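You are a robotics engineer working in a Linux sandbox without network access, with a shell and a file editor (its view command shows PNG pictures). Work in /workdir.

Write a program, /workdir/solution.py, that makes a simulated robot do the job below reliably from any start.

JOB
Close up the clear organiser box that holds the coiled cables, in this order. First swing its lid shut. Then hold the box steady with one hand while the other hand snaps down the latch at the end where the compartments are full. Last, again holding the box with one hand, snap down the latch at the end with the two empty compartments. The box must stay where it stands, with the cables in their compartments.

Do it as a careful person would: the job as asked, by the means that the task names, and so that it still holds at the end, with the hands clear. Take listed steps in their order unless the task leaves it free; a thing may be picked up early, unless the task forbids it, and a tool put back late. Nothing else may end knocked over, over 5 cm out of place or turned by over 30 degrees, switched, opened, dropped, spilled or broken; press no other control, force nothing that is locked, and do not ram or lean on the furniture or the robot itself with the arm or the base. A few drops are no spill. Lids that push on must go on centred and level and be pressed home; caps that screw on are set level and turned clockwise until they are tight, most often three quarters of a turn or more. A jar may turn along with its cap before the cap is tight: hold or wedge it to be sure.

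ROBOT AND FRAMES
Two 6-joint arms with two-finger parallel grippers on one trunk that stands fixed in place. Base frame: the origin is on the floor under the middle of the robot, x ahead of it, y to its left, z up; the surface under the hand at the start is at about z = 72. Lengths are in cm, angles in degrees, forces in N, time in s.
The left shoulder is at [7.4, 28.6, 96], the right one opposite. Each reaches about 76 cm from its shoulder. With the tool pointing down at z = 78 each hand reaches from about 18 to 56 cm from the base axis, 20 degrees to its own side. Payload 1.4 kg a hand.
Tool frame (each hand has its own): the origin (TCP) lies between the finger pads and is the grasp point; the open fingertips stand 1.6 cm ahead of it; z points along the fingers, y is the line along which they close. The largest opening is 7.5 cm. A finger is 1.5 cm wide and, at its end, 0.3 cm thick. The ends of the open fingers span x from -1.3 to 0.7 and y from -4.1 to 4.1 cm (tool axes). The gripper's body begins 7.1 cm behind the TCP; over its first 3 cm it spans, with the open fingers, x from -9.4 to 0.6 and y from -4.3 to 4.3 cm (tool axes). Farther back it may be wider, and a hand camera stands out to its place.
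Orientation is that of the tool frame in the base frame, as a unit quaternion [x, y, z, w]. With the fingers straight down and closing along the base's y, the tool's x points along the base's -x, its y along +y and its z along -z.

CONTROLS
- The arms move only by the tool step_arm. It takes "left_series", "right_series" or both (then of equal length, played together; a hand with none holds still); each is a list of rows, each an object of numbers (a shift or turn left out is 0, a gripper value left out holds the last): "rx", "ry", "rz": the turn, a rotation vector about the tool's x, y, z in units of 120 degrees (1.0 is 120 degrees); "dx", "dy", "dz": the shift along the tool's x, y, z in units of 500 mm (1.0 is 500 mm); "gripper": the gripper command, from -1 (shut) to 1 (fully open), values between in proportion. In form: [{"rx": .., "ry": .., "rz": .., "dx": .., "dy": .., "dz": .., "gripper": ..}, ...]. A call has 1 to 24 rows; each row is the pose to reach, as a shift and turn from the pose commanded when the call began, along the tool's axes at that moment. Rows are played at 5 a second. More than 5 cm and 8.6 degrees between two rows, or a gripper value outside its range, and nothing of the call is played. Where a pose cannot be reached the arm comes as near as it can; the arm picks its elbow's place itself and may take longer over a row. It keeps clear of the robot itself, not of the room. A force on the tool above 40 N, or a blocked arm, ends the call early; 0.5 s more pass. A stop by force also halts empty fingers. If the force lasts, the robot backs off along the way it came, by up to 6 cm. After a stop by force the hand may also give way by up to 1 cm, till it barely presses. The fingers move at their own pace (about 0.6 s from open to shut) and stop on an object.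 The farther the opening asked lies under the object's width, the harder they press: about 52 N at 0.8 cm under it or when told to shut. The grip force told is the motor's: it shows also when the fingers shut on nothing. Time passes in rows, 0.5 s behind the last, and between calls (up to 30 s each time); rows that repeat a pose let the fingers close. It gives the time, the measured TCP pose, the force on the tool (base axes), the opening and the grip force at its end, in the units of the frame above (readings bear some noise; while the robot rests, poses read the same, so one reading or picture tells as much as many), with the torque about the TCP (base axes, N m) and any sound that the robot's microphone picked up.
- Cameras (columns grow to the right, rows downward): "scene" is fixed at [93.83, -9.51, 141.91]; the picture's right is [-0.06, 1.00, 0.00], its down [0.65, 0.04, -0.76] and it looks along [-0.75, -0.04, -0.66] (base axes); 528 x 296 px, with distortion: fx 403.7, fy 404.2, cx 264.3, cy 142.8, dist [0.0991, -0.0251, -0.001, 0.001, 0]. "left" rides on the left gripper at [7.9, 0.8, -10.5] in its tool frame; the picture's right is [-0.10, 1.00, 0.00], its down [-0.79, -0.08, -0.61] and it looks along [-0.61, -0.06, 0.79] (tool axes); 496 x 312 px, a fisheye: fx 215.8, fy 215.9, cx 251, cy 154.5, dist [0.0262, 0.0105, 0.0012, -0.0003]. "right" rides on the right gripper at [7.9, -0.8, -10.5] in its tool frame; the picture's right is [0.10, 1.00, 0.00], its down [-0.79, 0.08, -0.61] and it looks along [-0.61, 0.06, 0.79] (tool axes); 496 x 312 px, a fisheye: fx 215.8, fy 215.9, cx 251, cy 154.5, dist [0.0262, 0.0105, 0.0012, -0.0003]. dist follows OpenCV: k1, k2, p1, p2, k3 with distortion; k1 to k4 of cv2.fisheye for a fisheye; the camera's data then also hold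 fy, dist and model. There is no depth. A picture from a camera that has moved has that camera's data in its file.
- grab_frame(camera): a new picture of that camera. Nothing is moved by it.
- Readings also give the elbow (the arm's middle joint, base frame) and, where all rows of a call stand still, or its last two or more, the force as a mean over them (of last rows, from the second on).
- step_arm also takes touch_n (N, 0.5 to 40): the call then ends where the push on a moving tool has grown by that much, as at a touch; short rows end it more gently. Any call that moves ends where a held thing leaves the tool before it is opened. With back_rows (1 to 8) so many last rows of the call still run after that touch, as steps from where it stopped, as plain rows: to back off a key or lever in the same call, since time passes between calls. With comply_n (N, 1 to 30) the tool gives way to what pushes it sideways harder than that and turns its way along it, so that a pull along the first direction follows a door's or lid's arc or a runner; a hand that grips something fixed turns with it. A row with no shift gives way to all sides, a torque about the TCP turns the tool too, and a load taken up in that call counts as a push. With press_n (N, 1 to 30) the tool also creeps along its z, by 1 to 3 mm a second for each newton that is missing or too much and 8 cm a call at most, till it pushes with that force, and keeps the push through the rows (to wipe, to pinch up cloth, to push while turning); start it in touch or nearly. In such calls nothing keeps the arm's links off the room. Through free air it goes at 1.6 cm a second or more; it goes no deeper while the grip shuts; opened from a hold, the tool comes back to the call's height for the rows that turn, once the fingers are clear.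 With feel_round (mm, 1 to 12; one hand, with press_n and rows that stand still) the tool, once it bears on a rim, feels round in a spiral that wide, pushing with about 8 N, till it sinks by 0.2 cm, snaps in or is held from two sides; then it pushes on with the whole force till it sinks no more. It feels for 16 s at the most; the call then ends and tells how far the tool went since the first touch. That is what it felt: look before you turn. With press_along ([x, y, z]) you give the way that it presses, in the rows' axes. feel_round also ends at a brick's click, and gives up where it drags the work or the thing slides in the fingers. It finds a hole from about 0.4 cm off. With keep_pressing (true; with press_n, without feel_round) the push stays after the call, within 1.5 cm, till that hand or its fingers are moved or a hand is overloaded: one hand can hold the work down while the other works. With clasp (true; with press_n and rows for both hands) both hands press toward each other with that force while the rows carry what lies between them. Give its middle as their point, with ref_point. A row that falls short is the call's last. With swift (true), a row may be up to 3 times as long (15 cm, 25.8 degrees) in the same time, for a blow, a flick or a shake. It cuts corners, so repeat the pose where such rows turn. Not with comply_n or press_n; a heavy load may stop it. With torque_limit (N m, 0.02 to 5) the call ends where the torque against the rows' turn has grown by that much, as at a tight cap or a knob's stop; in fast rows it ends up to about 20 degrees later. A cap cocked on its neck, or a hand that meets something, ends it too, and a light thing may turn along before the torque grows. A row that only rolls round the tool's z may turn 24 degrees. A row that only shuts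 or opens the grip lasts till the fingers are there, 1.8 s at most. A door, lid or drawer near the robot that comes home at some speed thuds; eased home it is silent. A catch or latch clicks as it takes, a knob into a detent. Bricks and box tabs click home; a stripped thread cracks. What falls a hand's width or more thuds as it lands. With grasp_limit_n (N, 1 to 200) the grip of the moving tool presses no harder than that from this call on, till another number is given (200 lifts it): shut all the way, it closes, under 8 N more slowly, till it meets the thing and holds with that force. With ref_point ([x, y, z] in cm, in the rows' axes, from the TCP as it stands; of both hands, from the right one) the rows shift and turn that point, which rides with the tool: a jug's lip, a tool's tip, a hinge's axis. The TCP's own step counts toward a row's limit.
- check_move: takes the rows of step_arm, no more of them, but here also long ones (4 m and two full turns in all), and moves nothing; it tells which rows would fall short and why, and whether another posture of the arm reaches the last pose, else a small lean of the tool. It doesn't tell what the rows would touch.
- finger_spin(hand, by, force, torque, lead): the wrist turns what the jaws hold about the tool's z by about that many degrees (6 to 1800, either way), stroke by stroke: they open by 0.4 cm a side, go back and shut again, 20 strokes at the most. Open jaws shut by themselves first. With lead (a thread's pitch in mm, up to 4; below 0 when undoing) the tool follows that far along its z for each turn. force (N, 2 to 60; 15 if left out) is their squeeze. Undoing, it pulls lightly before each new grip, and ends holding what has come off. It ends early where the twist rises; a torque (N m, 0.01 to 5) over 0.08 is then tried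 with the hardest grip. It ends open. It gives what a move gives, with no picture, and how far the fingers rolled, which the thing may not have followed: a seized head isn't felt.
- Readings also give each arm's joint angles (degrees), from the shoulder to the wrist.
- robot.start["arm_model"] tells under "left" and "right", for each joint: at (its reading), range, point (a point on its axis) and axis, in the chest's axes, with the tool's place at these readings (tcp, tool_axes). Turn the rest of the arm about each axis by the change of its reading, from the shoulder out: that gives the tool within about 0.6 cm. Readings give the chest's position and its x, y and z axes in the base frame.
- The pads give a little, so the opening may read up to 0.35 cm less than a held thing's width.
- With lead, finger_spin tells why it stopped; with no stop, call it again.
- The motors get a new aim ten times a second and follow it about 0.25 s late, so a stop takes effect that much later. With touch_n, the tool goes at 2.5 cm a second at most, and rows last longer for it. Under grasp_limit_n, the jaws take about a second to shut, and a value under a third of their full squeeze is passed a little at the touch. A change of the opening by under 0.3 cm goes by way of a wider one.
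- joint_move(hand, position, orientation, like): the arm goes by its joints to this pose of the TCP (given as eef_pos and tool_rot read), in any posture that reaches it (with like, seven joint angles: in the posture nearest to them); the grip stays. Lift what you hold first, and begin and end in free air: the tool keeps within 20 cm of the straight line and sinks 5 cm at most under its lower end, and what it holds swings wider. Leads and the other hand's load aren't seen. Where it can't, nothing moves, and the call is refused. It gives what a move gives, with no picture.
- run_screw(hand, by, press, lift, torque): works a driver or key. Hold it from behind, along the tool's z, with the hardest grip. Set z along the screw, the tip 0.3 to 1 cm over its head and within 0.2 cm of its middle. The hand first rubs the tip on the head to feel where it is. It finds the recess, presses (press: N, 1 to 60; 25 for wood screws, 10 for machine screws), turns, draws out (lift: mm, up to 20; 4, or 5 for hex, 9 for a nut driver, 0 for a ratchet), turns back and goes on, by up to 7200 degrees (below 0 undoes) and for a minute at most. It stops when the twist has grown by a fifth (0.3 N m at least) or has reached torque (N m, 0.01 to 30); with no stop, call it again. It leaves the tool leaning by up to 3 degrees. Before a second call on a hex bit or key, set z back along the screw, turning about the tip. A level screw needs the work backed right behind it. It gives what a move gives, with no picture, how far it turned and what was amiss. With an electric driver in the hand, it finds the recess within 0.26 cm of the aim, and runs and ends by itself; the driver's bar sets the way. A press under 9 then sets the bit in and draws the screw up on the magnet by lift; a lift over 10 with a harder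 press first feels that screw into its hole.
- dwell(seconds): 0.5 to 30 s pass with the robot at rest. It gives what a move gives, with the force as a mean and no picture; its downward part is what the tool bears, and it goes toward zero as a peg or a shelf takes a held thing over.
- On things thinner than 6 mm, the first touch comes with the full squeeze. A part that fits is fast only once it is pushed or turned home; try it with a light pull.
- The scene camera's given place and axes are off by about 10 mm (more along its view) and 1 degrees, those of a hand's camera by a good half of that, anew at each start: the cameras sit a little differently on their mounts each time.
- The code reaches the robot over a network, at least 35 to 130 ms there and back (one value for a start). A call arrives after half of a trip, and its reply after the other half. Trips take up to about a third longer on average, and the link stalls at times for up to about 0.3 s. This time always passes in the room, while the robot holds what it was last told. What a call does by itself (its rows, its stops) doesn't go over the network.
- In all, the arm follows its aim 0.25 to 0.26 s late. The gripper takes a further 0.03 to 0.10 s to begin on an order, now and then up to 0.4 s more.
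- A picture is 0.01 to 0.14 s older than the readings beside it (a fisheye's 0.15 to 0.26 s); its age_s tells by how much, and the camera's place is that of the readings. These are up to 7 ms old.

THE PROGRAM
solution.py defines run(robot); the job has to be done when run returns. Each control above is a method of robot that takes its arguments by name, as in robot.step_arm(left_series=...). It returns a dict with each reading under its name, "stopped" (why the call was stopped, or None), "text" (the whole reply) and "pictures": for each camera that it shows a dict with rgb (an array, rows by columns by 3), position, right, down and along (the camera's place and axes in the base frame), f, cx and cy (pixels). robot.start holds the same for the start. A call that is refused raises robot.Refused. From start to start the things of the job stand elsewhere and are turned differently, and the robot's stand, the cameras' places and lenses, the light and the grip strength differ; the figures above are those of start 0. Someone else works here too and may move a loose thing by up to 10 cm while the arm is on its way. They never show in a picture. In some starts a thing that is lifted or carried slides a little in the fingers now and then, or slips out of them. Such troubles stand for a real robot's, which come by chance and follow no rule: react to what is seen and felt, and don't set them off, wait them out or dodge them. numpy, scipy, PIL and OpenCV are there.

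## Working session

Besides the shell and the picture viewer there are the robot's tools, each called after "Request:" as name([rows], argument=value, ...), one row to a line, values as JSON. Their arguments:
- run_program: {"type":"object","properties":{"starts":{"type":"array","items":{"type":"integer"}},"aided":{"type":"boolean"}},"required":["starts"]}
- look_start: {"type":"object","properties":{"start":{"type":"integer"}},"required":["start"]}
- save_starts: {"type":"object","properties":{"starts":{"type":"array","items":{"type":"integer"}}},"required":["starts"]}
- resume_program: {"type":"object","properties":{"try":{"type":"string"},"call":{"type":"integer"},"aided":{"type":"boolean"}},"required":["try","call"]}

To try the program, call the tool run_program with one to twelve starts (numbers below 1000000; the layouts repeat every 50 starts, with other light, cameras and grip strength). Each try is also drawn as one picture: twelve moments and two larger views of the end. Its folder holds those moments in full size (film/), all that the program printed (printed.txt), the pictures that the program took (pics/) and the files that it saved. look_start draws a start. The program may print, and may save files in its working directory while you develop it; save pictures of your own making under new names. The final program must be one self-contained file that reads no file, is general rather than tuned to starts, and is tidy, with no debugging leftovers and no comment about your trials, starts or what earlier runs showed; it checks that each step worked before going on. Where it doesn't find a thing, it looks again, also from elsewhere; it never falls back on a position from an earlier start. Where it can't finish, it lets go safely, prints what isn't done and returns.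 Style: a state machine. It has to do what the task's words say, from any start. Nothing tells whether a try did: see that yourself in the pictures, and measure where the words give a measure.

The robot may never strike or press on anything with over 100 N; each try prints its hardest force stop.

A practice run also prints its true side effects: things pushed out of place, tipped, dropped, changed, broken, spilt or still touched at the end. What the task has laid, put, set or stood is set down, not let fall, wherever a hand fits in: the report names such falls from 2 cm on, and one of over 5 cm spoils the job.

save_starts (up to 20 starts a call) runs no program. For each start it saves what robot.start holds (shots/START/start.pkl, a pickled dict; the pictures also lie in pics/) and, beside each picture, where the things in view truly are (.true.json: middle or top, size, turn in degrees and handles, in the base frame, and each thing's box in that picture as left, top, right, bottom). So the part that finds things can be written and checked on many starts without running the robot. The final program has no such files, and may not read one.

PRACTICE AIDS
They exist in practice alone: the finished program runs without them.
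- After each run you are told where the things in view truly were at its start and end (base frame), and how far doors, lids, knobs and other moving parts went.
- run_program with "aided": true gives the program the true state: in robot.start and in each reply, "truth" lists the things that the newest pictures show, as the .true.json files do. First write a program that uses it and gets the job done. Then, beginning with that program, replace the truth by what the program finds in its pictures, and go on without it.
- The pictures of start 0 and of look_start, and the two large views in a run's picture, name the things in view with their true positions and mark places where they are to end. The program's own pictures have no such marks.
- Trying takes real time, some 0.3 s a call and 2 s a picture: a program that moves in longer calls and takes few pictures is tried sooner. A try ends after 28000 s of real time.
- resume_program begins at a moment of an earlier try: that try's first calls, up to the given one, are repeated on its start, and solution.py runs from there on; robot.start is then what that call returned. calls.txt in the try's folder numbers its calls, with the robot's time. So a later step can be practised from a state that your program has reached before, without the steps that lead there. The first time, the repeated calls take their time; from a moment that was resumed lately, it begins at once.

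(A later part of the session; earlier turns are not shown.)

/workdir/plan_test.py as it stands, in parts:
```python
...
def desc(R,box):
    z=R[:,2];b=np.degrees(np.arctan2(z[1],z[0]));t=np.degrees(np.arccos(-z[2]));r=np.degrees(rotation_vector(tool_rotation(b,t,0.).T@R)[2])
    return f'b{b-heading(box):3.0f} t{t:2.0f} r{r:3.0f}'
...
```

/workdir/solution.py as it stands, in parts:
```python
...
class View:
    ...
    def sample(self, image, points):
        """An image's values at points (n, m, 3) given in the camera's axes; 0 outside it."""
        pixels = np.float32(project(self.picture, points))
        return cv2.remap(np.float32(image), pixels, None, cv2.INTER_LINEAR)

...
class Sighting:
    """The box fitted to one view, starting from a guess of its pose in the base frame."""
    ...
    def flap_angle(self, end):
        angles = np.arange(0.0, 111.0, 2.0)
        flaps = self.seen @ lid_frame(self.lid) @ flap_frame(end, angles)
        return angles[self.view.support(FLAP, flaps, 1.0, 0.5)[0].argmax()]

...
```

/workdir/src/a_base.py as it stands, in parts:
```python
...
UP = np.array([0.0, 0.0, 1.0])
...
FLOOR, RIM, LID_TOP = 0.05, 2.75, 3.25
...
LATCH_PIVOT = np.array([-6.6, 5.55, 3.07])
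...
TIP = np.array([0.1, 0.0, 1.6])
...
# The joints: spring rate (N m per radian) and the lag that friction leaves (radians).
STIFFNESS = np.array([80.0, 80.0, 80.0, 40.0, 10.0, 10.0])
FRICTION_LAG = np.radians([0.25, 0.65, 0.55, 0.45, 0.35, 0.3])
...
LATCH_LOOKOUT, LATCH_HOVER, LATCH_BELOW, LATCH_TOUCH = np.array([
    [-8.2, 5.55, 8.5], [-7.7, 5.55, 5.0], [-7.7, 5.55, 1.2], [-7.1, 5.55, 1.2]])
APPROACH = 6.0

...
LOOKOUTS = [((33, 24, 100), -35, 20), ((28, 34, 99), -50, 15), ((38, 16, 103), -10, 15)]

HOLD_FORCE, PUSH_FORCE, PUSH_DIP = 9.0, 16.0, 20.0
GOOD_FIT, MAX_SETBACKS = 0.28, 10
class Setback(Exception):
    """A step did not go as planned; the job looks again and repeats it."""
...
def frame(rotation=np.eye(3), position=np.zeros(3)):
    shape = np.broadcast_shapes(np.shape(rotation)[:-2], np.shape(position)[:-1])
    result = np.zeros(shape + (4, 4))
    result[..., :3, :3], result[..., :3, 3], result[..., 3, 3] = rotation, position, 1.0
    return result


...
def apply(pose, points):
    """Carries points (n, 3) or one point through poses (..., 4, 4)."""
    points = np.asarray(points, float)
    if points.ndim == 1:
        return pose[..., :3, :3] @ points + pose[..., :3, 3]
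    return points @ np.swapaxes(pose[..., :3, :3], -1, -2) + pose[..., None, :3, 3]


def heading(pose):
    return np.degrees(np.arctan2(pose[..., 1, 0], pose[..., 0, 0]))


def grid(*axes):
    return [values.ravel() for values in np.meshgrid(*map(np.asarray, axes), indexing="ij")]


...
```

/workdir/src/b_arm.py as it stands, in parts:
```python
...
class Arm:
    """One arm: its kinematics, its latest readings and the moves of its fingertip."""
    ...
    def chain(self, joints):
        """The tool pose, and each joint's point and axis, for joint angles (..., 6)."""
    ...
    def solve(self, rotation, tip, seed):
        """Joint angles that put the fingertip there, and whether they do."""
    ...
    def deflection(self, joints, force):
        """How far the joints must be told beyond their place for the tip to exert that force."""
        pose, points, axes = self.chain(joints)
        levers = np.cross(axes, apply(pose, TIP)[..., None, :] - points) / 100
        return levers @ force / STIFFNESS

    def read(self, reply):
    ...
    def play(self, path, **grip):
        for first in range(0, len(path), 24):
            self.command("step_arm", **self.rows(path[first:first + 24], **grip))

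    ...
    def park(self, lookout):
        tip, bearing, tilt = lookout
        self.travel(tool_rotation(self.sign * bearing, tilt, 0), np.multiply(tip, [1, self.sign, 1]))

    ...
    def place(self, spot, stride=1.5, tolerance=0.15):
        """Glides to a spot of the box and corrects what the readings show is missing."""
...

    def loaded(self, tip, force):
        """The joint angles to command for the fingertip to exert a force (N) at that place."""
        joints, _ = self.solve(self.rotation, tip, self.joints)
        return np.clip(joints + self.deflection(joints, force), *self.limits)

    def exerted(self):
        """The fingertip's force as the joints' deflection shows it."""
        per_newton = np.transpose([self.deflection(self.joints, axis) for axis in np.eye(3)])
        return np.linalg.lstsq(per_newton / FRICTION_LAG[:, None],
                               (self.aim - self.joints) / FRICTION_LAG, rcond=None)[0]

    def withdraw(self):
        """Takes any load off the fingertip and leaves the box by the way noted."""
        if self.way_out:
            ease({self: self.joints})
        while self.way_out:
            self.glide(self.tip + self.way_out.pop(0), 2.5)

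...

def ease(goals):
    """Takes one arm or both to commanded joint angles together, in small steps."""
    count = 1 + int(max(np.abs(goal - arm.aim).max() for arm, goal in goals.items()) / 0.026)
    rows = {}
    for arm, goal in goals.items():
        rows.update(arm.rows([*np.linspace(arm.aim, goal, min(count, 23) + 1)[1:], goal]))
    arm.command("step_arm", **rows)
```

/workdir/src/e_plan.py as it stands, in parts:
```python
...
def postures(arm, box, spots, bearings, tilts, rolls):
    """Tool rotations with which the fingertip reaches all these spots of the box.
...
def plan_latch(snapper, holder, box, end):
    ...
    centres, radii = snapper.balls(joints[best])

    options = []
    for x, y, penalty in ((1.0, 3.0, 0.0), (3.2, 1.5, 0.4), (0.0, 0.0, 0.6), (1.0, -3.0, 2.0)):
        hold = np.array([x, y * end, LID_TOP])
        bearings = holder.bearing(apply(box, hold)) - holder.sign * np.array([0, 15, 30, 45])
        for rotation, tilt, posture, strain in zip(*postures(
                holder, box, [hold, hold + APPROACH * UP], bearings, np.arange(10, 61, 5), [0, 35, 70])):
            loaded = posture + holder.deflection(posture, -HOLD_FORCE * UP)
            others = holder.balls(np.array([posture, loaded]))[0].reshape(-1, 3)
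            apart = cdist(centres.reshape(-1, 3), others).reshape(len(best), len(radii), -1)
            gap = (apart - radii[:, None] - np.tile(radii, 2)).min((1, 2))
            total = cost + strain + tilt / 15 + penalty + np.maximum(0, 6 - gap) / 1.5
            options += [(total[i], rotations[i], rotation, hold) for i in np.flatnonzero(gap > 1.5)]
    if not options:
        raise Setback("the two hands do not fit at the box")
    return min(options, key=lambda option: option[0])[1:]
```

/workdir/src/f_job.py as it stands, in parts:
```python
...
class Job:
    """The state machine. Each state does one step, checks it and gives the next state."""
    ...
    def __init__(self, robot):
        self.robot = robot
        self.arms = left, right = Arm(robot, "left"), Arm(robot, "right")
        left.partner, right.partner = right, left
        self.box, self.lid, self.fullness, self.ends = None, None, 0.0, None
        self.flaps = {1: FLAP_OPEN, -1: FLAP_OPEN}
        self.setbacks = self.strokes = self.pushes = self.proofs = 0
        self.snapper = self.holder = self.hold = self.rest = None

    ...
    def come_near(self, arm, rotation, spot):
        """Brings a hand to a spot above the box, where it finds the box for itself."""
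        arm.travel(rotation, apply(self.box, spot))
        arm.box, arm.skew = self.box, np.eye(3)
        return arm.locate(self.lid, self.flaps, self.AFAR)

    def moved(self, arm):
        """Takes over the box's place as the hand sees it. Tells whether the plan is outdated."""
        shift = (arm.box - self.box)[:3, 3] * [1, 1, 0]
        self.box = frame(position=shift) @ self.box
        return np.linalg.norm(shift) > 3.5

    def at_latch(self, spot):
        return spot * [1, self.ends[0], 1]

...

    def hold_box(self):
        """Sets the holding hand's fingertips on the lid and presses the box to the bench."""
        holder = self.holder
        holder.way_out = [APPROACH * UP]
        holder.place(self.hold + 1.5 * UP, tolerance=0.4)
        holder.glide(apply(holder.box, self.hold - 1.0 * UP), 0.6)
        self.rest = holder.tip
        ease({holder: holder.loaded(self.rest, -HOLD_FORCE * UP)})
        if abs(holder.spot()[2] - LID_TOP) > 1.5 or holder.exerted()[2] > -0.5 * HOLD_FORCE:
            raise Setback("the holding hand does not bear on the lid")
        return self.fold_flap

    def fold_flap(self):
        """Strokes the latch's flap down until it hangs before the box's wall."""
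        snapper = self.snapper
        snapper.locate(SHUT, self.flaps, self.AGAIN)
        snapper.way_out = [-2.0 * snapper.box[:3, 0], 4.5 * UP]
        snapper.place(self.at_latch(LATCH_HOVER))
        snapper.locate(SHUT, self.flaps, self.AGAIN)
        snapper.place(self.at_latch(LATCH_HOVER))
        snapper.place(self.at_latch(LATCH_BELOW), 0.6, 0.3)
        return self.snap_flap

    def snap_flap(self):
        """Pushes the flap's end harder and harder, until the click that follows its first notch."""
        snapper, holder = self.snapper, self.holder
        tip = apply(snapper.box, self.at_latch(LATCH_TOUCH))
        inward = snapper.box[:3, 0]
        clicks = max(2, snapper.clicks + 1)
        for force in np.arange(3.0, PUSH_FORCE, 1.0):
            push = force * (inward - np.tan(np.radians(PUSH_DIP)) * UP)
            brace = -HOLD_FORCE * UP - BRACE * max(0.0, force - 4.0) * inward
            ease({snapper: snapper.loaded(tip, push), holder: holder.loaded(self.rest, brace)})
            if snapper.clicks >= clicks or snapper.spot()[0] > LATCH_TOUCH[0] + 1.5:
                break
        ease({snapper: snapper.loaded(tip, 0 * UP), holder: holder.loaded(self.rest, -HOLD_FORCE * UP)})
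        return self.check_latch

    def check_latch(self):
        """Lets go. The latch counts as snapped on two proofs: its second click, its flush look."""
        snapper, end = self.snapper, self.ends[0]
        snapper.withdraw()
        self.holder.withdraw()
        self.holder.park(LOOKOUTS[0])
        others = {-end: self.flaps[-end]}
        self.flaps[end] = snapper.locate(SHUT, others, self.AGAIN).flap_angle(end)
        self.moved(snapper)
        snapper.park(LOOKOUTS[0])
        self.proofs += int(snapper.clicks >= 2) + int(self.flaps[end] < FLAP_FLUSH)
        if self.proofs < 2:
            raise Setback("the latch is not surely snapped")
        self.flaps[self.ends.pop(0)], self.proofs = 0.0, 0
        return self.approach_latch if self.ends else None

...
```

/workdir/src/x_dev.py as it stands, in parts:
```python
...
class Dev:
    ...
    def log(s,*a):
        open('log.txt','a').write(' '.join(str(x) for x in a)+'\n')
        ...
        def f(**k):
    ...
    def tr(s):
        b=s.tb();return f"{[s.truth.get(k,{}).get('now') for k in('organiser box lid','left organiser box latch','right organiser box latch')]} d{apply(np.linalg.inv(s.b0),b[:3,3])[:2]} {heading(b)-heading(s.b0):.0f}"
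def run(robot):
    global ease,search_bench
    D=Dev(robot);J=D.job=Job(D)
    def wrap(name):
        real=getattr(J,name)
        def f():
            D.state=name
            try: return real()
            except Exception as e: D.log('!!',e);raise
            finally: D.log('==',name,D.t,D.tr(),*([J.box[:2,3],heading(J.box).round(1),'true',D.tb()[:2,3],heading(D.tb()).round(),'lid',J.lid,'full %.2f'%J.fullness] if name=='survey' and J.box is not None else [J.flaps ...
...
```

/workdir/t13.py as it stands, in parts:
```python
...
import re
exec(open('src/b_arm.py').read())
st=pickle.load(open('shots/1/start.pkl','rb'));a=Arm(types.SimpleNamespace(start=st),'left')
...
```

```bash
cd /workdir; cat runs/015_start0/log.txt | cut -c1-220; ls runs
```

```text
== prepare 22.3 [86.3, None, None] d[0. 0.] 0
   survey [ 47.8 -14. ] -14 q0.38 l0.25 f0.14 | [ 48.  -14.5] -17 q0.55 l0.41 f0.55 | [ 46.6 -17.5] -14 q0.65 l0.62 f0.22 |
== survey 26.4 [86.3, None, None] d[0. 0.] 0 [ 46.76 -17.12] -14.6 true [ 47.13 -15.16] -15.0 lid 86.0 full 0.91
   see 7 right q 0.45 lid 85 chg [-0.2   1.5   0.95] vs true [-0.07 -0.49  0.95] skew [ 3.3 -1.2 -4.1] tilt 30
      step_arm 54.2 None ['heard: thud']
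== shut_lid 54.2 [-0.0, None, 88.0] d[0. 0.] 0
   survey [ 47.7 -13.9] -14 q0.38 l0.26 f0.08 | [ 47.9 -14.8] -20 q0.44 l0.29 f0.20 | [ 46.5 -17.5] -15 q0.48 l0.28 f0.29 |
== survey 61.1 [-0.0, None, 88.0] d[0. 0.] 0 [ 46.79 -16.83] -15.6 true [ 47.13 -15.16] -15.0 lid 0.0 full 1.48
   see 11 left q 0.41 lid -0 chg [ 0.23  1.35 -0.06] vs true [ 0.35 -0.35 -0.06] skew [-1.1 -0.3  1.7] tilt 40
   see 12 right q 0.45 lid -0 chg [-0.52  1.24 -0.29] vs true [-0.16  0.89 -0.29] skew [ 2.  -0.  -2.7] tilt 10
== approach_latch 83.6 [-0.0, 88.0, 88.0] d[0. 0.] 0
== hold_box 89.4 [-0.0, 88.0, 88.0] d[0. 0.] 0 [3.2  1.5  3.25] [2.97 1.28 3.76] [ 0.63  0.47 -9.75]
   see 13 left q 0.40 lid -0 chg [-0.04  0.01 -0.04] vs true [ 0.31 -0.35 -0.1 ] skew [-1.1 -0.2  2. ] tilt 40
   see 14 left q 0.37 lid -0 chg [ 0.02 -0.12  0.04] vs true [ 0.34 -0.46 -0.06] skew [-0.7 -0.4  2. ] tilt 40
      step_arm 101.5 None ['heard: click']
== fold_flap 101.5 [-0.0, 16.0, 88.0] d[0. 0.] 0 [-7.87  5.75  1.11]
     push [-0.0, 15.5, 88.0] d[0. 0.] 0 [-7.35  5.88  1.31] [ 5.42 -1.16 -2.94] hold [-0.04 -0.04 -0.03] [ 0.29  0.22 -9.26]
     push [-0.0, 15.3, 88.0] d[0. 0.] 0 [-7.32  5.9   1.31] [ 6.49 -1.25 -3.1 ] hold [-0.03 -0.03 -0.03] [ 0.31  0.24 -9.3 ]
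     push [-0.0, 15.1, 88.0] d[0. 0.] 0 [-7.3   5.91  1.31] [ 7.31 -1.19 -3.3 ] hold [-0.07  0.03 -0.02] [-0.09  0.25 -9.43]
     push [-0.0, 14.9, 88.0] d[0. 0.] 0 [-7.27  5.93  1.31] [ 7.49 -0.86 -3.05] hold [-0.07  0.04 -0.03] [-0.62  0.16 -9.32]
     push [-0.0, 15.6, 88.0] d[0.17 0.14] -1 [-7.1   6.18  1.34] [ 6.65 -0.36 -1.69] hold [ 0.02  0.12 -0.04] [-1.79 -0.32 -8.59]
      step_arm 107.8 None ['heard: click']
     push [-0.0, -0.0, 88.0] d[0.17 0.14] -1 [-6.63  6.39  1.36] [ 5.36 -0.06 -0.46] hold [ 0.04  0.18 -0.04] [-2.54 -0.51 -8.36]
     push [-0.0, -0.0, 88.0] d[0.26 0.17] -1 [-6.62  6.41  1.37] [ 6.39 -0.1  -0.97] hold [ 0.06  0.21 -0.03] [-2.96 -0.47 -8.51]
     push [-0.0, -0.0, 88.0] d[0.26 0.17] -1 [-6.58  6.43  1.39] [ 7.12 -0.   -1.05] hold [ 0.06  0.21 -0.04] [-3.77 -0.69 -8.09]
     push [-0.0, -0.0, 88.0] d[0.24 0.26] -2 [-6.48  6.54  1.37] [ 8.12 -0.24 -1.48] hold [ 0.06  0.23 -0.04] [-4.81 -1.16 -7.36]
     push [-0.0, -0.0, 88.0] d[0.33 0.29] -2 [-6.44  6.7   1.43] [ 9.08 -0.35 -1.61] hold [ 0.03  0.29 -0.05] [-5.48 -1.35 -7.08]
     push [-0.0, -0.0, 87.9] d[0.4  0.41] -3 [-6.31  6.86  1.4 ] [ 9.07 -0.19 -1.11] hold [ 0.08  0.34 -0.05] [-6.31 -1.7  -6.69]
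     push [-0.0, -0.0, 87.9] d[0.52 0.74] -5 [-6.01  7.42  1.44] [7.22 0.19 0.76] hold [ 0.15  0.57 -0.04] [-7.25 -2.16 -6.34]
     push [-0.0, -0.0, 87.9] d[0.49 0.84] -5 [-5.95  7.61  1.46] [ 8.85 -0.3  -0.21] hold [ 0.16  0.63 -0.03] [-7.63 -2.18 -6.51]
     push [-0.0, 0.0, 87.9] d[0.49 0.84] -5 [-6.91  5.76  1.32] [-0.38 -0.24  0.44] hold [ 0.47  0.46 -0.  ] [-2.78 -2.16 -6.18]
== snap_flap 116.6 [-0.0, 0.0, 87.9] d[0.49 0.84] -5
   see 15 left q 0.28 lid 0 chg [ 0.8   0.87 -0.1 ] vs true [ 0.68 -0.38 -0.16] skew [-0.3 -1.   0.2] tilt 40
!! the latch is not surely snapped
== check_latch 128.0 [-0.0, 0.0, 87.9] d[0.49 0.84] -5 {1: np.float64(88.0), -1: 88.0} 1
== prepare 128.0 [-0.0, 0.0, 87.9] d[0.49 0.84] -5
   survey [ 47.3 -11.9] -22 q0.37 l0.16 f0.02 | [ 49.3 -15.4] -23 q0.48 l0.29 f0.01 | [ 47.1 -16.8] -20 q0.48 l0.25 f0.31 |
== survey 132.5 [-0.0, 0.0, 87.9] d[0.49 0.84] -5 [ 47.54 -16.18] -21.1 true [ 47.83 -14.48] -20.0 lid 0.0 full 1.82
   see 19 left q 0.38 lid -0 chg [-0.04  1.08 -0.3 ] vs true [ 0.29 -0.62 -0.3 ] skew [-1.2 -0.4  2.2] tilt 40
   see 20 right q 0.37 lid -0 chg [-0.87  1.03  0.15] vs true [-0.57  0.43  0.15] skew [ 0.6 -1.3 -2.8] tilt 10
== approach_latch 155.8 [-0.0, 0.0, 87.9] d[0.49 0.84] -5
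== hold_box 161.5 [-0.0, 0.0, 87.9] d[0.49 0.84] -5 [3.2  1.5  3.25] [3.28 1.39 3.34] [-0.28 -0.29 -8.3 ]
   see 21 left q 0.38 lid -0 chg [0.03 0.06 0.02] vs true [ 0.32 -0.56 -0.27] skew [-1.1 -0.3  2.1] tilt 40
   see 22 left q 0.35 lid -0 chg [-0.14  0.11  0.21] vs true [ 0.18 -0.45 -0.06] skew [-0.8 -0.7  2.1] tilt 40
== fold_flap 173.7 [-0.0, 0.0, 87.9] d[0.49 0.84] -5 [-7.84  5.51  1.17]
     push [-0.0, -0.0, 87.9] d[0.49 0.84] -5 [-6.98  5.75  1.55] [ 4.85 -0.92 -3.29] hold [-0.03 -0.07 -0.1 ] [-0.29 -0.32 -8.24]
     push [-0.0, -0.0, 87.9] d[0.49 0.84] -5 [-6.95  5.8   1.55] [ 5.33 -0.78 -3.15] hold [-0.02 -0.07 -0.1 ] [-0.29 -0.31 -8.26]
     push [-0.0, -0.0, 87.9] d[0.49 0.84] -5 [-6.93  5.84  1.54] [ 5.73 -0.64 -3.17] hold [-0.13  0.02 -0.09] [-0.67 -0.25 -8.47]
     push [-0.0, -0.0, 87.9] d[0.49 0.84] -5 [-6.9   5.86  1.55] [ 6.27 -0.47 -2.87] hold [-0.15  0.04 -0.1 ] [-1.14 -0.32 -8.42]
     push [-0.0, -0.0, 87.9] d[0.49 0.84] -5 [-6.87  5.89  1.52] [ 7.12 -0.46 -2.96] hold [-0.19  0.05 -0.1 ] [-1.6  -0.32 -8.42]
     push [-0.0, -0.0, 87.9] d[0.49 0.84] -5 [-6.81  5.94  1.55] [ 8.38 -0.64 -3.4 ] hold [-0.17  0.07 -0.1 ] [-2.06 -0.29 -8.51]
     push [-0.0, -0.0, 87.9] d[0.59 0.86] -5 [-6.79  5.96  1.54] [ 9.18 -0.6  -3.47] hold [-0.21  0.08 -0.12] [-2.58 -0.34 -8.38]
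     push [-0.0, -0.0, 87.9] d[0.59 0.86] -6 [-6.69  6.3   1.5 ] [ 8.66 -0.42 -2.25] hold [-0.2   0.1  -0.12] [-3.03 -0.3  -8.5 ]
     push [-0.0, -0.0, 87.9] d[0.56 0.95] -6 [-6.61  6.37  1.51] [ 9.15 -0.35 -2.17] hold [-0.12  0.18 -0.12] [-3.58 -0.37 -8.54]
     push [-0.0, -0.0, 87.9] d[0.66 0.98] -6 [-6.56  6.45  1.52] [10.37 -0.58 -2.95] hold [-0.11  0.22 -0.13] [-4.48 -0.77 -7.95]
     push [-0.0, -0.0, 87.9] d[0.76 1.  ] -7 [-6.48  6.58  1.56] [11.22 -0.69 -3.14] hold [-0.09  0.27 -0.13] [-5.07 -0.82 -7.91]
     push [-0.0, -0.0, 87.9] d[0.73 1.1 ] -7 [-6.43  6.65  1.54] [11.82 -0.7  -3.54] hold [-0.1   0.29 -0.13] [-5.52 -0.81 -7.97]
     push [-0.0, -0.0, 87.9] d[0.83 1.12] -7 [-6.33  6.86  1.53] [10.81 -0.21 -1.99] hold [-0.08  0.35 -0.14] [-6.1  -0.99 -7.81]
     push [-0.0, 0.0, 87.9] d[0.83 1.12] -7 [-6.94  5.78  1.33] [ 0.49 -0.58 -0.54] hold [ 0.27  0.17 -0.08] [-1.24 -1.06 -7.38]
== snap_flap 189.0 [-0.0, 0.0, 87.9] d[0.83 1.12] -7
   see 23 left q 0.34 lid -0 chg [ 0.48  0.25 -0.12] vs true [ 0.37 -0.51 -0.19] skew [-0.5 -0.9  1.1] tilt 40
!! the latch is not surely snapped
== check_latch 199.9 [-0.0, 0.0, 87.9] d[0.83 1.12] -7 {1: np.float64(92.0), -1: 88.0} 1
== prepare 199.9 [-0.0, 0.0, 87.9] d[0.83 1.12] -7
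   survey [ 49.1 -13.8] -22 q0.42 l0.24 f0.13 | [ 48.8 -13. ] -27 q0.45 l0.38 f0.26 | [ 47.7 -16.6] -22 q0.47 l0.20 f0.30 |
== survey 204.6 [-0.0, 0.0, 87.9] d[0.83 1.12] -7 [ 48.   -15.69] -22.9 true [ 48.22 -14.29] -22.0 lid 0.0 full 2.52
   see 27 left q 0.43 lid -0 chg [-0.24  1.18  0.16] vs true [ 0.09 -0.2   0.16] skew [-0.6  0.4  1.9] tilt 30
   see 28 right q 0.36 lid -0 chg [-0.73  0.58  0.22] vs true [-0.63  0.39  0.22] skew [ 0.9 -1.8 -3.2] tilt 10
== approach_latch 224.8 [-0.0, 0.0, 87.9] d[0.83 1.12] -7
== hold_box 230.7 [-0.0, 0.0, 87.9] d[0.83 1.12] -7 [3.2  1.5  3.25] [3.2  1.4  3.27] [-0.04 -0.04 -8.71]
   see 29 left q 0.40 lid -0 chg [ 0.03  0.04 -0.08] vs true [ 0.12 -0.16  0.09] skew [-0.8 -0.1  1.9] tilt 30
   see 30 left q 0.41 lid -0 chg [ 0.07 -0.05 -0.08] vs true [ 0.18 -0.21  0.  ] skew [-0.6  0.1  2. ] tilt 30
== fold_flap 240.4 [-0.0, 0.0, 87.9] d[0.83 1.12] -7 [-7.72  5.47  1.31]
     push [-0.0, -0.0, 87.9] d[0.83 1.12] -7 [-7.21  5.53  1.4 ] [ 5.62 -0.51 -3.53] hold [-0.03 -0.06 -0.09] [ 0.1   0.18 -9.02]
     push [-0.0, -0.0, 87.9] d[0.83 1.12] -7 [-7.18  5.56  1.4 ] [ 5.59 -0.28 -2.67] hold [-0.03 -0.06 -0.09] [ 0.1   0.18 -9.02]
     push [-0.0, -0.0, 87.9] d[0.83 1.12] -7 [-7.15  5.65  1.38] [ 6.14 -0.29 -2.82] hold [-0.07 -0.   -0.1 ] [-0.47 -0.02 -8.78]
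     push [-0.0, -0.0, 87.9] d[0.83 1.12] -7 [-7.14  5.77  1.37] [ 5.99 -0.1  -2.06] hold [-0.13  0.   -0.1 ] [-0.93 -0.03 -8.77]
     push [-0.0, -0.0, 87.9] d[0.83 1.12] -7 [-7.13  5.79  1.38] [ 7.63 -0.29 -2.62] hold [-0.14  0.   -0.1 ] [-1.6  -0.21 -8.47]
     push [-0.0, -0.0, 87.8] d[0.83 1.12] -7 [-7.09  5.83  1.43] [ 8.44 -0.29 -3.04] hold [-0.19  0.04 -0.1 ] [-2.01 -0.18 -8.56]
     push [-0.0, -0.0, 87.8] d[0.83 1.12] -8 [-7.07  5.88  1.42] [ 9.01 -0.24 -2.99] hold [-0.19  0.04 -0.11] [-2.51 -0.31 -8.42]
     push [-0.0, -0.0, 87.8] d[0.9  1.24] -8 [-6.98  5.96  1.41] [ 9.33 -0.2  -2.65] hold [-0.17  0.15 -0.1 ] [-3.15 -0.47 -8.31]
     push [-0.0, -0.0, 87.8] d[0.9  1.24] -8 [-6.95  6.    1.42] [10.06 -0.2  -2.92] hold [-0.2   0.12 -0.13] [-3.39 -0.2  -8.65]
     push [-0.0, -0.0, 87.8] d[0.99 1.27] -8 [-6.84  6.18  1.45] [ 9.92 -0.14 -2.3 ] hold [-0.14  0.21 -0.12] [-4.35 -0.69 -8.06]
     push [-0.0, -0.0, 87.8] d[0.97 1.36] -9 [-6.81  6.24  1.46] [11.07 -0.25 -2.52] hold [-0.14  0.24 -0.11] [-4.76 -0.64 -8.22]
     push [-0.0, -0.0, 87.8] d[1.06 1.39] -9 [-6.67  6.46  1.48] [11.05 -0.33 -2.16] hold [-0.12  0.34 -0.11] [-5.23 -0.71 -8.23]
     push [-0.0, -0.0, 87.8] d[1.04 1.48] -10 [-6.61  6.62  1.48] [10.73 -0.19 -1.56] hold [-0.11  0.37 -0.11] [-6.04 -1.1  -7.76]
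     push [-0.0, 0.0, 87.8] d[1.04 1.48] -10 [-6.99  5.65  1.37] [ 1.03 -0.42 -0.62] hold [ 0.18  0.21 -0.07] [-1.03 -0.92 -7.72]
== snap_flap 255.4 [-0.0, 0.0, 87.8] d[1.04 1.48] -10
   see 31 left q 0.43 lid -0 chg [0.33 0.53 0.06] vs true [ 0.35 -0.05  0.06] skew [-0.3 -0.7  0. ] tilt 30
!! the latch is not surely snapped
== check_latch 266.5 [-0.0, 0.0, 87.8] d[1.04 1.48] -10 {1: np.float64(0.0), -1: 88.0} 1
== prepare 266.5 [-0.0, 0.0, 87.8] d[1.04 1.48] -10
   survey [ 49.  -12.7] -23 q0.38 l0.26 f0.08 | [ 49.5 -13.6] -29 q0.45 l0.38 f0.21 | [ 47.9 -16.3] -23 q0.44 l0.19 f0.29 |
== survey 270.4 [-0.0, 0.0, 87.8] d[1.04 1.48] -10 [ 48.32 -15.45] -24.3 true [ 48.52 -14.  ] -25.0 lid 0.0 full 3.10
   see 35 left q 0.46 lid -0 chg [-0.09  1.49  0.06] vs true [0.32 0.09 0.06] skew [-0.5 -0.   1. ] tilt 30
   see 36 right q 0.35 lid -0 chg [-0.91  0.36  0.07] vs true [-0.59  0.44  0.07] skew [ 1.1 -0.7 -3.9] tilt 10
== approach_latch 292.5 [-0.0, 0.0, 87.8] d[1.04 1.48] -10
== hold_box 298.5 [-0.0, 0.0, 87.8] d[1.04 1.48] -10 [3.2  1.5  3.25] [3.21 1.29 3.43] [-0.04  0.04 -8.67]
   see 37 left q 0.43 lid -0 chg [-0.    0.01  0.04] vs true [0.32 0.1  0.09] skew [-0.5 -0.1  1. ] tilt 30
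   see 38 left q 0.43 lid -0 chg [-0.08 -0.1   0.05] vs true [ 0.24 -0.    0.14] skew [-0.3 -0.3  1. ] tilt 30
== fold_flap 311.5 [-0.0, 0.0, 87.8] d[1.04 1.48] -10 [-7.6   5.6   1.31]
     push [-0.0, -0.0, 87.8] d[1.04 1.48] -10 [-7.17  5.75  1.46] [ 4.16 -0.33 -2.33] hold [ 0.02 -0.11 -0.1 ] [ 0.06  0.24 -8.9 ]
     push [-0.0, -0.0, 87.8] d[1.04 1.48] -10 [-7.12  5.83  1.46] [ 4.5  -0.27 -1.85] hold [ 0.02 -0.11 -0.1 ] [ 0.06  0.24 -8.89]
     push [-0.0, -0.0, 87.8] d[1.13 1.51] -10 [-7.11  5.85  1.48] [ 5.7  -0.34 -2.34] hold [-0.03 -0.09 -0.11] [-0.6   0.06 -8.66]
     push [-0.0, -0.0, 87.8] d[1.13 1.51] -10 [-7.08  5.86  1.49] [ 6.32 -0.29 -2.56] hold [-0.06  0.01 -0.1 ] [-1.03 -0.04 -8.73]
     push [-0.0, -0.0, 87.8] d[1.13 1.51] -10 [-7.08  5.82  1.51] [ 7.69 -0.32 -3.25] hold [-0.06 -0.   -0.11] [-1.48  0.07 -8.78]
     push [-0.0, -0.0, 87.8] d[1.13 1.51] -10 [-7.06  5.86  1.52] [ 8.44 -0.31 -3.71] hold [-0.09  0.02 -0.12] [-1.95  0.07 -8.79]
     push [-0.0, -0.0, 87.8] d[1.13 1.51] -10 [-7.03  5.9   1.5 ] [ 8.79 -0.2  -3.3 ] hold [-0.1   0.02 -0.13] [-2.74 -0.29 -8.27]
     push [-0.0, -0.0, 87.8] d[1.13 1.51] -10 [-7.01  5.96  1.54] [ 9.88 -0.26 -3.49] hold [-0.16  0.01 -0.13] [-3.05 -0.13 -8.49]
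     push [-0.0, -0.0, 87.8] d[1.13 1.51] -10 [-6.95  6.02  1.55] [10.48 -0.28 -3.76] hold [-0.1   0.06 -0.12] [-3.63 -0.22 -8.48]
     push [-0.0, -0.0, 87.8] d[1.13 1.5 ] -11 [-6.92  6.07  1.56] [11.59 -0.34 -3.96] hold [-0.13  0.07 -0.12] [-3.93 -0.03 -8.78]
     push [-0.0, -0.0, 87.8] d[1.2  1.62] -11 [-6.86  6.18  1.6 ] [12.49 -0.45 -4.08] hold [-0.13  0.1  -0.13] [-4.57 -0.26 -8.47]
     push [-0.0, -0.0, 87.8] d[1.2  1.62] -11 [-6.77  6.31  1.63] [13.15 -0.53 -4.15] hold [-0.15  0.13 -0.15] [-4.91 -0.17 -8.59]
     push [-0.0, -0.0, 87.8] d[1.27 1.74] -12 [-6.65  6.48  1.69] [14.17 -0.78 -4.72] hold [-0.15  0.18 -0.15] [-5.77 -0.64 -8.03]
     push [-0.0, 0.0, 87.8] d[1.27 1.74] -12 [-6.96  5.78  1.47] [ 0.64 -0.39 -0.3 ] hold [ 0.22  0.05 -0.09] [-1.03 -0.85 -7.46]
== snap_flap 326.5 [-0.0, 0.0, 87.8] d[1.27 1.74] -12
   see 39 left q 0.44 lid -0 chg [ 0.33  0.26 -0.08] vs true [ 0.38 -0.02  0.07] skew [ 0.  -0.7 -0.6] tilt 30
== check_latch 337.4 [-0.0, 0.0, 87.8] d[1.27 1.74] -12 {1: 0.0, -1: 88.0} 1
   see 40 right q 0.37 lid -0 chg [-1.01  1.17 -0.01] vs true [-0.69  1.09 -0.01] skew [ 3.9 -0.4 -4.2] tilt 40
   see 41 left q 0.40 lid -0 chg [ 1.24 -1.63  0.06] vs true [ 0.62 -0.47  0.06] skew [-0.1  0.3 -1.5] tilt 35
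== approach_latch 344.6 [-0.0, 0.0, 87.8] d[1.27 1.74] -12
== hold_box 351.6 [-0.0, 0.0, 87.8] d[1.76 1.46] -12 [1.   3.   3.25] [1.82 2.82 3.79] [-2.16  0.84 -7.36]
   see 42 right q 0.36 lid -0 chg [ 0.49 -0.2   0.02] vs true [-0.72  1.09  0.01] skew [ 4.2 -0.5 -4.9] tilt 40
   see 43 right q 0.39 lid -0 chg [0.02 0.06 0.11] vs true [-0.7   1.15  0.12] skew [ 4.  -0.4 -5.1] tilt 40
      step_arm 364.4 None ['heard: click']
== fold_flap 365.6 [-0.0, 0.0, 16.0] d[1.86 1.49] -12 [-7.59 -5.32  1.36]
     push [-0.0, 0.0, 15.8] d[2.11 1.35] -11 [-6.86 -5.88  1.37] [ 4.37  2.15 -4.58] hold [ 0.26 -0.08 -0.14] [-4.65  1.91 -6.09]
     push [-0.0, 0.0, 15.6] d[2.23 1.28] -11 [-6.68 -5.99  1.35] [ 4.19  1.56 -3.14] hold [ 0.33 -0.1  -0.14] [-4.91  2.   -5.95]
     push [-0.0, 0.0, 15.6] d[2.38 1.11] -10 [-6.39 -6.16  1.39] [ 4.75  1.95 -3.5 ] hold [ 0.5  -0.16 -0.17] [-6.27  2.46 -5.6 ]
     push [-0.0, 0.0, 15.4] d[2.6  1.07] -9 [-6.1  -6.34  1.37] [ 3.73  0.96 -1.23] hold [ 0.59 -0.24 -0.18] [-7.6   2.81 -5.05]
     push [-0.0, 0.0, 15.6] d[2.75 0.91] -8 [-5.9  -6.52  1.43] [ 5.22  1.97 -2.63] hold [ 0.66 -0.33 -0.16] [-9.09  3.29 -4.54]
     push [-0.0, 0.0, 15.4] d[2.87 0.84] -7 [-5.64 -6.7   1.49] [ 4.93  1.53 -2.05] hold [ 0.77 -0.42 -0.17] [-10.53   3.75  -4.03]
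     push [-0.0, 0.0, 15.2] d[2.99 0.77] -7 [-5.44 -6.88  1.52] [ 5.91  2.08 -2.33] hold [ 0.81 -0.43 -0.16] [-11.49   3.94  -3.76]
     push [-0.0, 0.0, 16.0] d[2.99 0.77] -7 [-6.8  -5.67  1.28] [-1.33 -0.58  1.48] hold [ 0.9  -0.27 -0.14] [-8.4   3.51 -4.27]
== snap_flap 374.8 [-0.0, 0.0, 16.0] d[2.99 0.77] -7
   poor 44 0.24
   see 44 right q 0.35 lid -0 chg [ 1.83 -1.23  0.05] vs true [-0.12  0.44  0.17] skew [ 3.2 -0.2 -1. ] tilt 40
!! the latch is not surely snapped
== check_latch 388.9 [-0.0, 0.0, 16.0] d[2.99 0.77] -7 {1: 0.0, -1: np.float64(16.0)} 2
== prepare 388.9 [-0.0, 0.0, 16.0] d[2.99 0.77] -7
   survey [ 49.7 -12. ] -22 q0.38 l0.15 f-0.00 | [ 51.2 -16.5] -23 q0.42 l0.28 f0.07 | [ 49.6 -17.5] -22 q0.47 l0.27 f0.27 |
== survey 393.4 [-0.0, 0.0, 16.0] d[2.99 0.77] -7 [ 49.82 -16.92] -21.9 true [ 50.22 -15.19] -22.0 lid 0.0 full 3.43
   see 48 right q 0.37 lid -0 chg [-0.5   2.22  0.16] vs true [-0.23  0.46  0.16] skew [ 3.6 -0.2 -1.9] tilt 40
   see 49 left q 0.38 lid -0 chg [ 0.24 -0.77  0.05] vs true [ 0.01 -0.31  0.05] skew [0.1 0.2 1.3] tilt 50
== approach_latch 414.5 [-0.0, 0.0, 16.0] d[2.99 0.77] -7
== hold_box 421.7 [-0.0, 0.0, 16.0] d[2.99 0.77] -7 [1.   3.   3.25] [2.81 2.83 3.74] [-3.66  1.71 -7.75]
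   see 50 right q 0.36 lid -0 chg [-0.01 -0.02 -0.  ] vs true [-0.23  0.45  0.16] skew [ 3.5 -0.2 -2.1] tilt 40
   see 51 right q 0.41 lid -0 chg [-0.06  0.14 -0.01] vs true [-0.29  0.59  0.15] skew [ 3.5 -0.1 -1.8] tilt 40
== fold_flap 431.0 [-0.0, 0.0, 16.0] d[2.99 0.77] -7 [-7.63 -5.44  1.32]
     push [-0.0, 0.0, 15.5] d[3.21 0.73] -6 [-6.99 -5.83  1.37] [ 5.38  2.69 -5.41] hold [ 0.81  0.12 -0.22] [-3.58  1.71 -7.95]
     push [-0.0, 0.0, 15.5] d[3.33 0.67] -5 [-6.83 -6.06  1.29] [ 5.05  2.06 -3.62] hold [ 0.81  0.12 -0.22] [-3.58  1.71 -7.95]
     push [-0.0, 0.0, 15.5] d[3.46 0.6 ] -4 [-6.58 -6.23  1.38] [ 6.5   3.1  -5.09] hold [ 0.92 -0.01 -0.23] [-5.14  2.46 -7.45]
     push [-0.0, 0.0, 15.5] d[3.8  0.49] -3 [-6.13 -6.46  1.49] [ 5.22  2.07 -3.23] hold [ 0.85 -0.09 -0.19] [-5.36  2.43 -7.75]
     push [-0.0, 0.0, 15.4] d[3.92 0.42] -2 [-5.88 -6.73  1.57] [ 6.38  2.9  -4.45] hold [ 0.76 -0.21 -0.22] [-4.95  2.12 -8.04]
     push [-0.0, 0.0, 15.3] d[4.04 0.35] -2 [-5.59 -6.84  1.65] [ 5.98  2.39 -3.36] hold [ 0.86 -0.26 -0.22] [-6.19  2.61 -7.78]
     push [-0.0, 0.0, 16.0] d[4.04 0.35] -2 [-6.81 -5.58  1.48] [-0.11  0.19 -1.11] hold [ 0.97 -0.09 -0.2 ] [-4.22  2.33 -7.96]
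== snap_flap 438.9 [-0.0, 0.0, 16.0] d[4.04 0.35] -2
   see 52 right q 0.34 lid -0 chg [ 1.3  -0.75  0.24] vs true [-0.08  0.14  0.39] skew [ 2.6 -0.   0.2] tilt 40
== check_latch 450.3 [-0.0, 0.0, 16.0] d[4.04 0.35] -2 {1: 0.0, -1: 0.0} 2
END 452.4 [-0.0, 0.0, 16.0] d[4.04 0.35] -2
003_start0
004_start0
005_start0
006_start0
007_start4
008_start4
009_start4
010_start1
010_start12
011_start14
011_start3
012_start0
012_start15
012_start19
012_start32
012_start52
012_start7
013_start1
014_start1
015_start0
015_start7
016_start0
017_start1
```

```bash
cd /workdir; cp -r src src_c4; python - <<'E'
import re
def sub(f,a,b):
    s=open(f).read();assert a in s,(f,a);open(f,'w').write(s.replace(a,b))
sub('src/a_base.py','[80.0, 80.0, 80.0, 40.0, 10.0, 10.0]','[80.0, 80.0, 80.0, 10.0, 10.0, 10.0]')
sub('src/a_base.py','HOLD_FORCE, PUSH_FORCE, PUSH_DIP = 9.0, 16.0, 20.0','HOLD_FORCE, PUSH_FORCE, PUSH_DIP, MAX_GIVE = 14.0, 14.0, 30.0, 7.0')
s=open('src/b_arm.py').read()
s=s[:s.index('\n\ndef ease(goals)')]
open('src/b_arm.py','w').write(s)
sub('src/b_arm.py','''    def loaded(self, tip, force):
        """The joint angles to command for the fingertip to exert a force (N) at that place."""
        joints, _ = self.solve(self.rotation, tip, self.joints)
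        return np.clip(joints + self.deflection(joints, force), *self.limits)
''','''    def ease(self, goal):
        """Takes the commanded joint angles to a goal in small steps."""
        count = 1 + int(np.abs(goal - self.aim).max() / 0.026)
        self.play([*np.linspace(self.aim, goal, count + 1)[1:], goal])

    def press(self, tip, force):
        """Lets the fingertip exert a force (N) at that place, by the spring of the joints."""
        joints, _ = self.solve(self.rotation, tip, self.joints)
        self.ease(np.clip(joints + self.deflection(joints, force), *self.limits))

    def hold_force(self, joints):
        """The downward force that this posture affords before its command lies too far off."""
        poses, _, _ = self.chain(np.array([joints, joints + self.deflection(joints, -UP)]))
        return min(HOLD_FORCE, MAX_GIVE / np.linalg.norm(poses[1, :3, 3] - poses[0, :3, 3]))
''')
sub('src/b_arm.py','ease({self: self.joints})','self.ease(self.joints)')
sub('src/e_plan.py','''            loaded = posture + holder.deflection(posture, -HOLD_FORCE * UP)
''','''            loaded = posture + holder.deflection(posture, -holder.hold_force(posture) * UP)
''')
s=open('src/e_plan.py').read()
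s+='''

def plan_check(arm, box, end):
    """Chooses a rotation and a spot from which the hand's camera looks down the latch's wall."""
    latch, options = LATCH_PIVOT * [1, end, 1], []
    for spot in np.transpose(grid([-6.0, -3.0, 0.0, 3.0], [2.0 * end, 6.0 * end], [CHECK_HEIGHT])):
        rotations, tilts, _, cost = postures(
            arm, box, [spot], heading(box) + np.arange(-60, 61, 15), np.arange(10, 61, 10),
            np.arange(45, 136, 15))
        cameras = frame(rotations, apply(box, spot) - rotations @ TIP) @ arm.mount
        off_wall = np.abs(apply(np.linalg.inv(box), cameras[:, :3, 3])[:, 0] - latch[0] + 0.5)
        round_flap = latch + np.transpose(grid([-3.0, 0.0, 2.0], [-3.0, 0.0, 3.0], [0.0]))
        in_view = arm.eye.sample(arm.eye.free, apply(np.linalg.inv(cameras) @ box, round_flap))
        cost = cost + off_wall / 2 + 10 * (1 - in_view.mean(-1))
        options += [(c, rotation, spot) for c, rotation in zip(cost, rotations)]
    if not options:
        raise Setback("the hand cannot get above the latch to look at it")
    return min(options, key=lambda option: option[0])[1:]
'''
open('src/e_plan.py','w').write(s)
sub('src/a_base.py','APPROACH = 6.0','APPROACH, CHECK_HEIGHT = 6.0, 9.0')
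s=open('src/f_job.py').read()
a=s.index('    def hold_box(self)');b=s.index('    def fold_flap(self)')
s=s[:a]+'''    def hold_box(self):
        """Sets the holding hand's fingertips on the lid and presses the box to the bench."""
        holder = self.holder
        holder.way_out = [APPROACH * UP]
        holder.place(self.hold + 1.3 * UP, tolerance=0.3)
        force = holder.hold_force(holder.joints)
        holder.press(holder.tip, -0.6 * force * UP)
        if holder.spot()[2] < LID_TOP - 1.2:
            raise Setback("the holding hand has missed the lid")
        holder.press(holder.tip, -force * UP)
        if holder.exerted()[2] > -0.6 * force:
            raise Setback("the holding hand does not bear on the lid")
        return self.fold_flap

'''+s[b:]
a=s.index('    def snap_flap(self)')
s=s[:a]+'''    def snap_flap(self):
        """Pushes the flap's end harder and harder, until the click that follows its first notch."""
        snapper = self.snapper
        tip = apply(snapper.box, self.at_latch(LATCH_TOUCH))
        way = snapper.box[:3, 0] - np.tan(np.radians(PUSH_DIP)) * UP
        for force in np.arange(1.0, PUSH_FORCE, 1.0):
            if snapper.clicks >= 2 or snapper.spot()[0] > LATCH_TOUCH[0] + 1.2:
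                break
            snapper.press(tip, force * way)
        return self.check_latch

    def check_latch(self):
        """Lets go. The latch counts as snapped on two proofs: its second click, its flush look."""
        snapper, end = self.snapper, self.ends[0]
        snapper.withdraw()
        self.holder.withdraw()
        self.holder.park(LOOKOUTS[0])
        self.flaps.pop(end, None)
        self.flaps[end] = self.come_near(snapper, *plan_check(snapper, self.box, end)).flap_angle(end)
        self.moved(snapper)
        snapper.park(LOOKOUTS[0])
        if snapper.clicks < 2:
            raise Setback("the latch is not surely snapped")
        self.flaps[self.ends.pop(0)], self.proofs = 0.0, 0
        return self.approach_latch if self.ends else None


def run(robot):
    Job(robot).run()
'''
s=s.replace('self.snapper = self.holder = self.hold = self.rest = None','self.snapper = self.holder = self.hold = None')
open('src/f_job.py','w').write(s)
s=open('src/x_dev.py').read()
a=s.index('    oe=ease');b=s.index('    J.run()')
s=s[:a]+'''    op=Arm.press
    def press(a,tip,f):
        op(a,tip,f);R=J.box[:3,:3]
        D.log('     press',a.side,'%.1f'%np.abs(f@R).max(),D.tr(),a.spot(),a.exerted()@R,*(['hold',J.holder.spot(),J.holder.exerted()@R] if a is J.snapper else []))
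    Arm.press=press
    ofa=Sighting.flap_angle
    def fa(S,end):
        r=ofa(S,end);D.log('   flap',r,'cam',np.linalg.inv(S.seen)[:3,3],D.tr());return r
    Sighting.flap_angle=fa
'''+s[b:]
s=s.replace('global ease,search_bench','global search_bench')
open('src/x_dev.py','w').write(s)
E
cat plan_test.py; sh build.sh x_dev.py; python -c "import ast;ast.parse(open('solution.py').read())"
```

```text
from vlib import *
for f in('b_arm','e_plan'): exec(open(f'src/{f}.py').read())
import multiprocessing as mp
np.set_printoptions(precision=1)
def desc(R,box):
    z=R[:,2];b=np.degrees(np.arctan2(z[1],z[0]));t=np.degrees(np.arccos(-z[2]));r=np.degrees(rotation_vector(tool_rotation(b,t,0.).T@R)[2])
    return f'b{b-heading(box):3.0f} t{t:2.0f} r{r:3.0f}'
def one(s,shift=(0,0,0)):
    st=pickle.load(open(f'shots/{s}/start.pkl','rb'));R=types.SimpleNamespace(start=st)
    L,Rr=Arm(R,'left'),Arm(R,'right');box,_=truebox(s);t0=time.time();box[:3,3]+=shift
    for a in(L,Rr):p=st['pictures'][a.side];a.eye=View(p,free=clear_of_fingers(p,a.mount))
    o=f'{s} {box[:2,3]} {heading(box):.0f} '
    try:a,r,spot=plan_hook([L,Rr],box,apply(lid_frame(UPRIGHT),LID_EDGE));o+=f'{a.side[0]} {desc(r,box)} {spot[1]:.0f}'
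    except Setback as e:o+=str(e)
    for sn,ho,e in((L,Rr,1),(Rr,L,-1)):
        try:r1,r2,hold=plan_latch(sn,ho,box,e);o+=f' | {desc(r1,box)} / {desc(r2,box)} {hold[:2]}'
        except Setback as e:o+=str(e)
    return o+' %.1f'%(time.time()-t0)
if __name__=='__main__':
    with mp.Pool(2) as p:
        for r in p.imap(one,map(int,sys.argv[1:])):print(r)
```

```bash
cd /workdir; export OMP_NUM_THREADS=1 OPENBLAS_NUM_THREADS=1; python - <<'E'
s=open('plan_test.py').read()
s=s.replace("""        except Setback as e:o+=str(e)
    return""","""        except Setback as e_:o+=str(e_)
        try:
            r,sp=plan_check(sn,box,e);c=apply(np.linalg.inv(box)@frame(r,apply(box,sp)-r@TIP)@sn.mount,np.zeros(3));o+=f' chk {desc(r,box)} {sp[:2]} cam{c}'
        except Setback as e_:o+=str(e_)
    return""")
open('plan_test.py','w').write(s)
E
python plan_test.py 0 1 2 3 7 14 15 16 19 32; cat lay.py | head -20
```

```text
0 [ 47.1 -15.2] -15 r b 31 t30 r-90 0 | b-40 t35 r 75 / b 49 t10 r -0 [3.2 1.5] chk b-30 t60 r 60 [0. 6.] cam[-6.9 18.3 12.1] | b 40 t30 r-75 / b-45 t30 r  0 [1. 3.] chk b 30 t50 r-45 [ 0. -6.] cam[ -7.8 -17.4  13. ] 3.4
1 [47.6 16.1] -15 l b -3 t30 r 90 0 | b-40 t40 r 45 / b106 t45 r-70 [3.2 1.5] chk b -0 t50 r 75 [3. 6.] cam[-7.1 13.7 15.7] | b 40 t35 r-75 / b-50 t10 r -0 [ 3.2 -1.5] chk b 45 t50 r-45 [-3. -6.] cam[ -7.6 -19.1  12.9] 3.1
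2 [58.6  3.3] -15 l b-26 t45 r 90 0 | b-20 t35 r105 / b 91 t40 r-70 [3.2 1.5] chk b-30 t60 r 60 [0. 6.] cam[-6.9 18.2 12.3] | b 50 t45 r-30 / b-39 t30 r  0 [1. 3.] chk b 30 t50 r-45 [ 0. -6.] cam[ -7.5 -17.3  12.9] 3.3
3 [54.3  2.3] -15 l b-28 t35 r 90 0 | b-20 t35 r105 / b 92 t40 r-70 [3.2 1.5] chk b-30 t60 r 60 [0. 6.] cam[-6.9 18.2 12.2] | b 50 t45 r-30 / b-42 t25 r -0 [1. 3.] chk b 45 t50 r-45 [-3. -6.] cam[ -7.5 -19.2  12.9] 3.4
7 [40.9  8.5] -15 r b 57 t30 r-75 0 | b-40 t30 r 75 / b106 t40 r-70 [3.2 1.5] chk b -0 t50 r 75 [3. 6.] cam[-7.1 13.7 15.7] | b 40 t40 r-45 / b-32 t10 r -0 [ 3.2 -1.5] chk b 45 t50 r-45 [-3. -6.] cam[ -7.6 -19.1  12.9] 2.8
14 [54.1 -3.6] 30 l b-60 t35 r 90 0 | b-50 t45 r 30 / b 41 t25 r  0 [ 1. -3.] chk b-45 t50 r 45 [-3.  6.] cam[-7.5 19.1 13. ] | b 30 t50 r-60 / b-108 t25 r 70 [ 3.2 -1.5] chk b  0 t50 r-75 [ 3. -6.] cam[ -7.  -13.8  15.8] 3.1
15 [55.  0.] 30 l b-56 t35 r 75 0 | b-50 t45 r 30 / b 44 t30 r  0 [ 1. -3.] chk b-45 t50 r 45 [-3.  6.] cam[-7.4 19.2 13. ] | b 40 t40 r-45 / b-104 t45 r 70 [ 3.2 -1.5] chk b-15 t40 r-75 [ 3. -6.] cam[ -7.4 -11.2  17.5] 3.0
16 [62.4  1.2] -15 r b 56 t50 r-90 0 | b-20 t35 r105 / b 88 t45 r-70 [3.2 1.5] chk b-30 t60 r 60 [0. 6.] cam[-6.9 18.2 12.2] | b 50 t45 r-30 / b-39 t40 r  0 [1. 3.] chk b 45 t50 r-45 [-3. -6.] cam[ -7.6 -19.1  12.9] 4.1
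19 [67.5 -3.9] -15 r b 50 t60 r-90 0 | b-40 t45 r 45 / b 82 t55 r-70 [3.2 1.5] chk b-30 t60 r 60 [0. 6.] cam[-6.9 18.2 12.3] | b 50 t45 r-30 / b-56 t60 r 70 [1. 3.] chk b 30 t60 r-60 [ 0. -6.] cam[ -6.9 -18.3  12.2] 3.8
32 [48.6 15. ] -15 l b -4 t30 r 90 0 | b-40 t45 r 45 / b105 t35 r-70 [3.2 1.5] chk b -0 t50 r 75 [3. 6.] cam[-7.1 13.7 15.7] | b 30 t40 r-90 / b-51 t10 r -0 [ 3.2 -1.5] chk b 45 t50 r-45 [-3. -6.] cam[ -7.6 -19.1  12.9] 2.8
import json,glob,pickle,numpy as np,os
for s in sorted(int(x) for x in os.listdir('shots')):
    T={}
    for c in ['scene','left','right']:
        for t in json.load(open(f'shots/{s}/pics/000_{c}.true.json'))['things']: T.setdefault(t['name'],t)
    d=pickle.load(open(f'shots/{s}/start.pkl','rb'))
    b=T['clear organiser box'];l=T['organiser box lid']
    cab=np.mean([t['centre'] for n,t in T.items() if 'coiled' in n and 'plug' not in n],0)
    ax=np.array(l['axis'])
    print(s,b['centre'],b['size'],b['yaw'],'lid',l['now'],l['axis'][:2],'full',round((cab-b['centre'])@ax,1),'L',np.round(d['left_eef_pos']),'R',np.round(d['right_eef_pos']),'cam',np.round(d['pictures']['scene']['position']),[n for n in T if 'coiled' not in n and 'organiser' not in n])
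```

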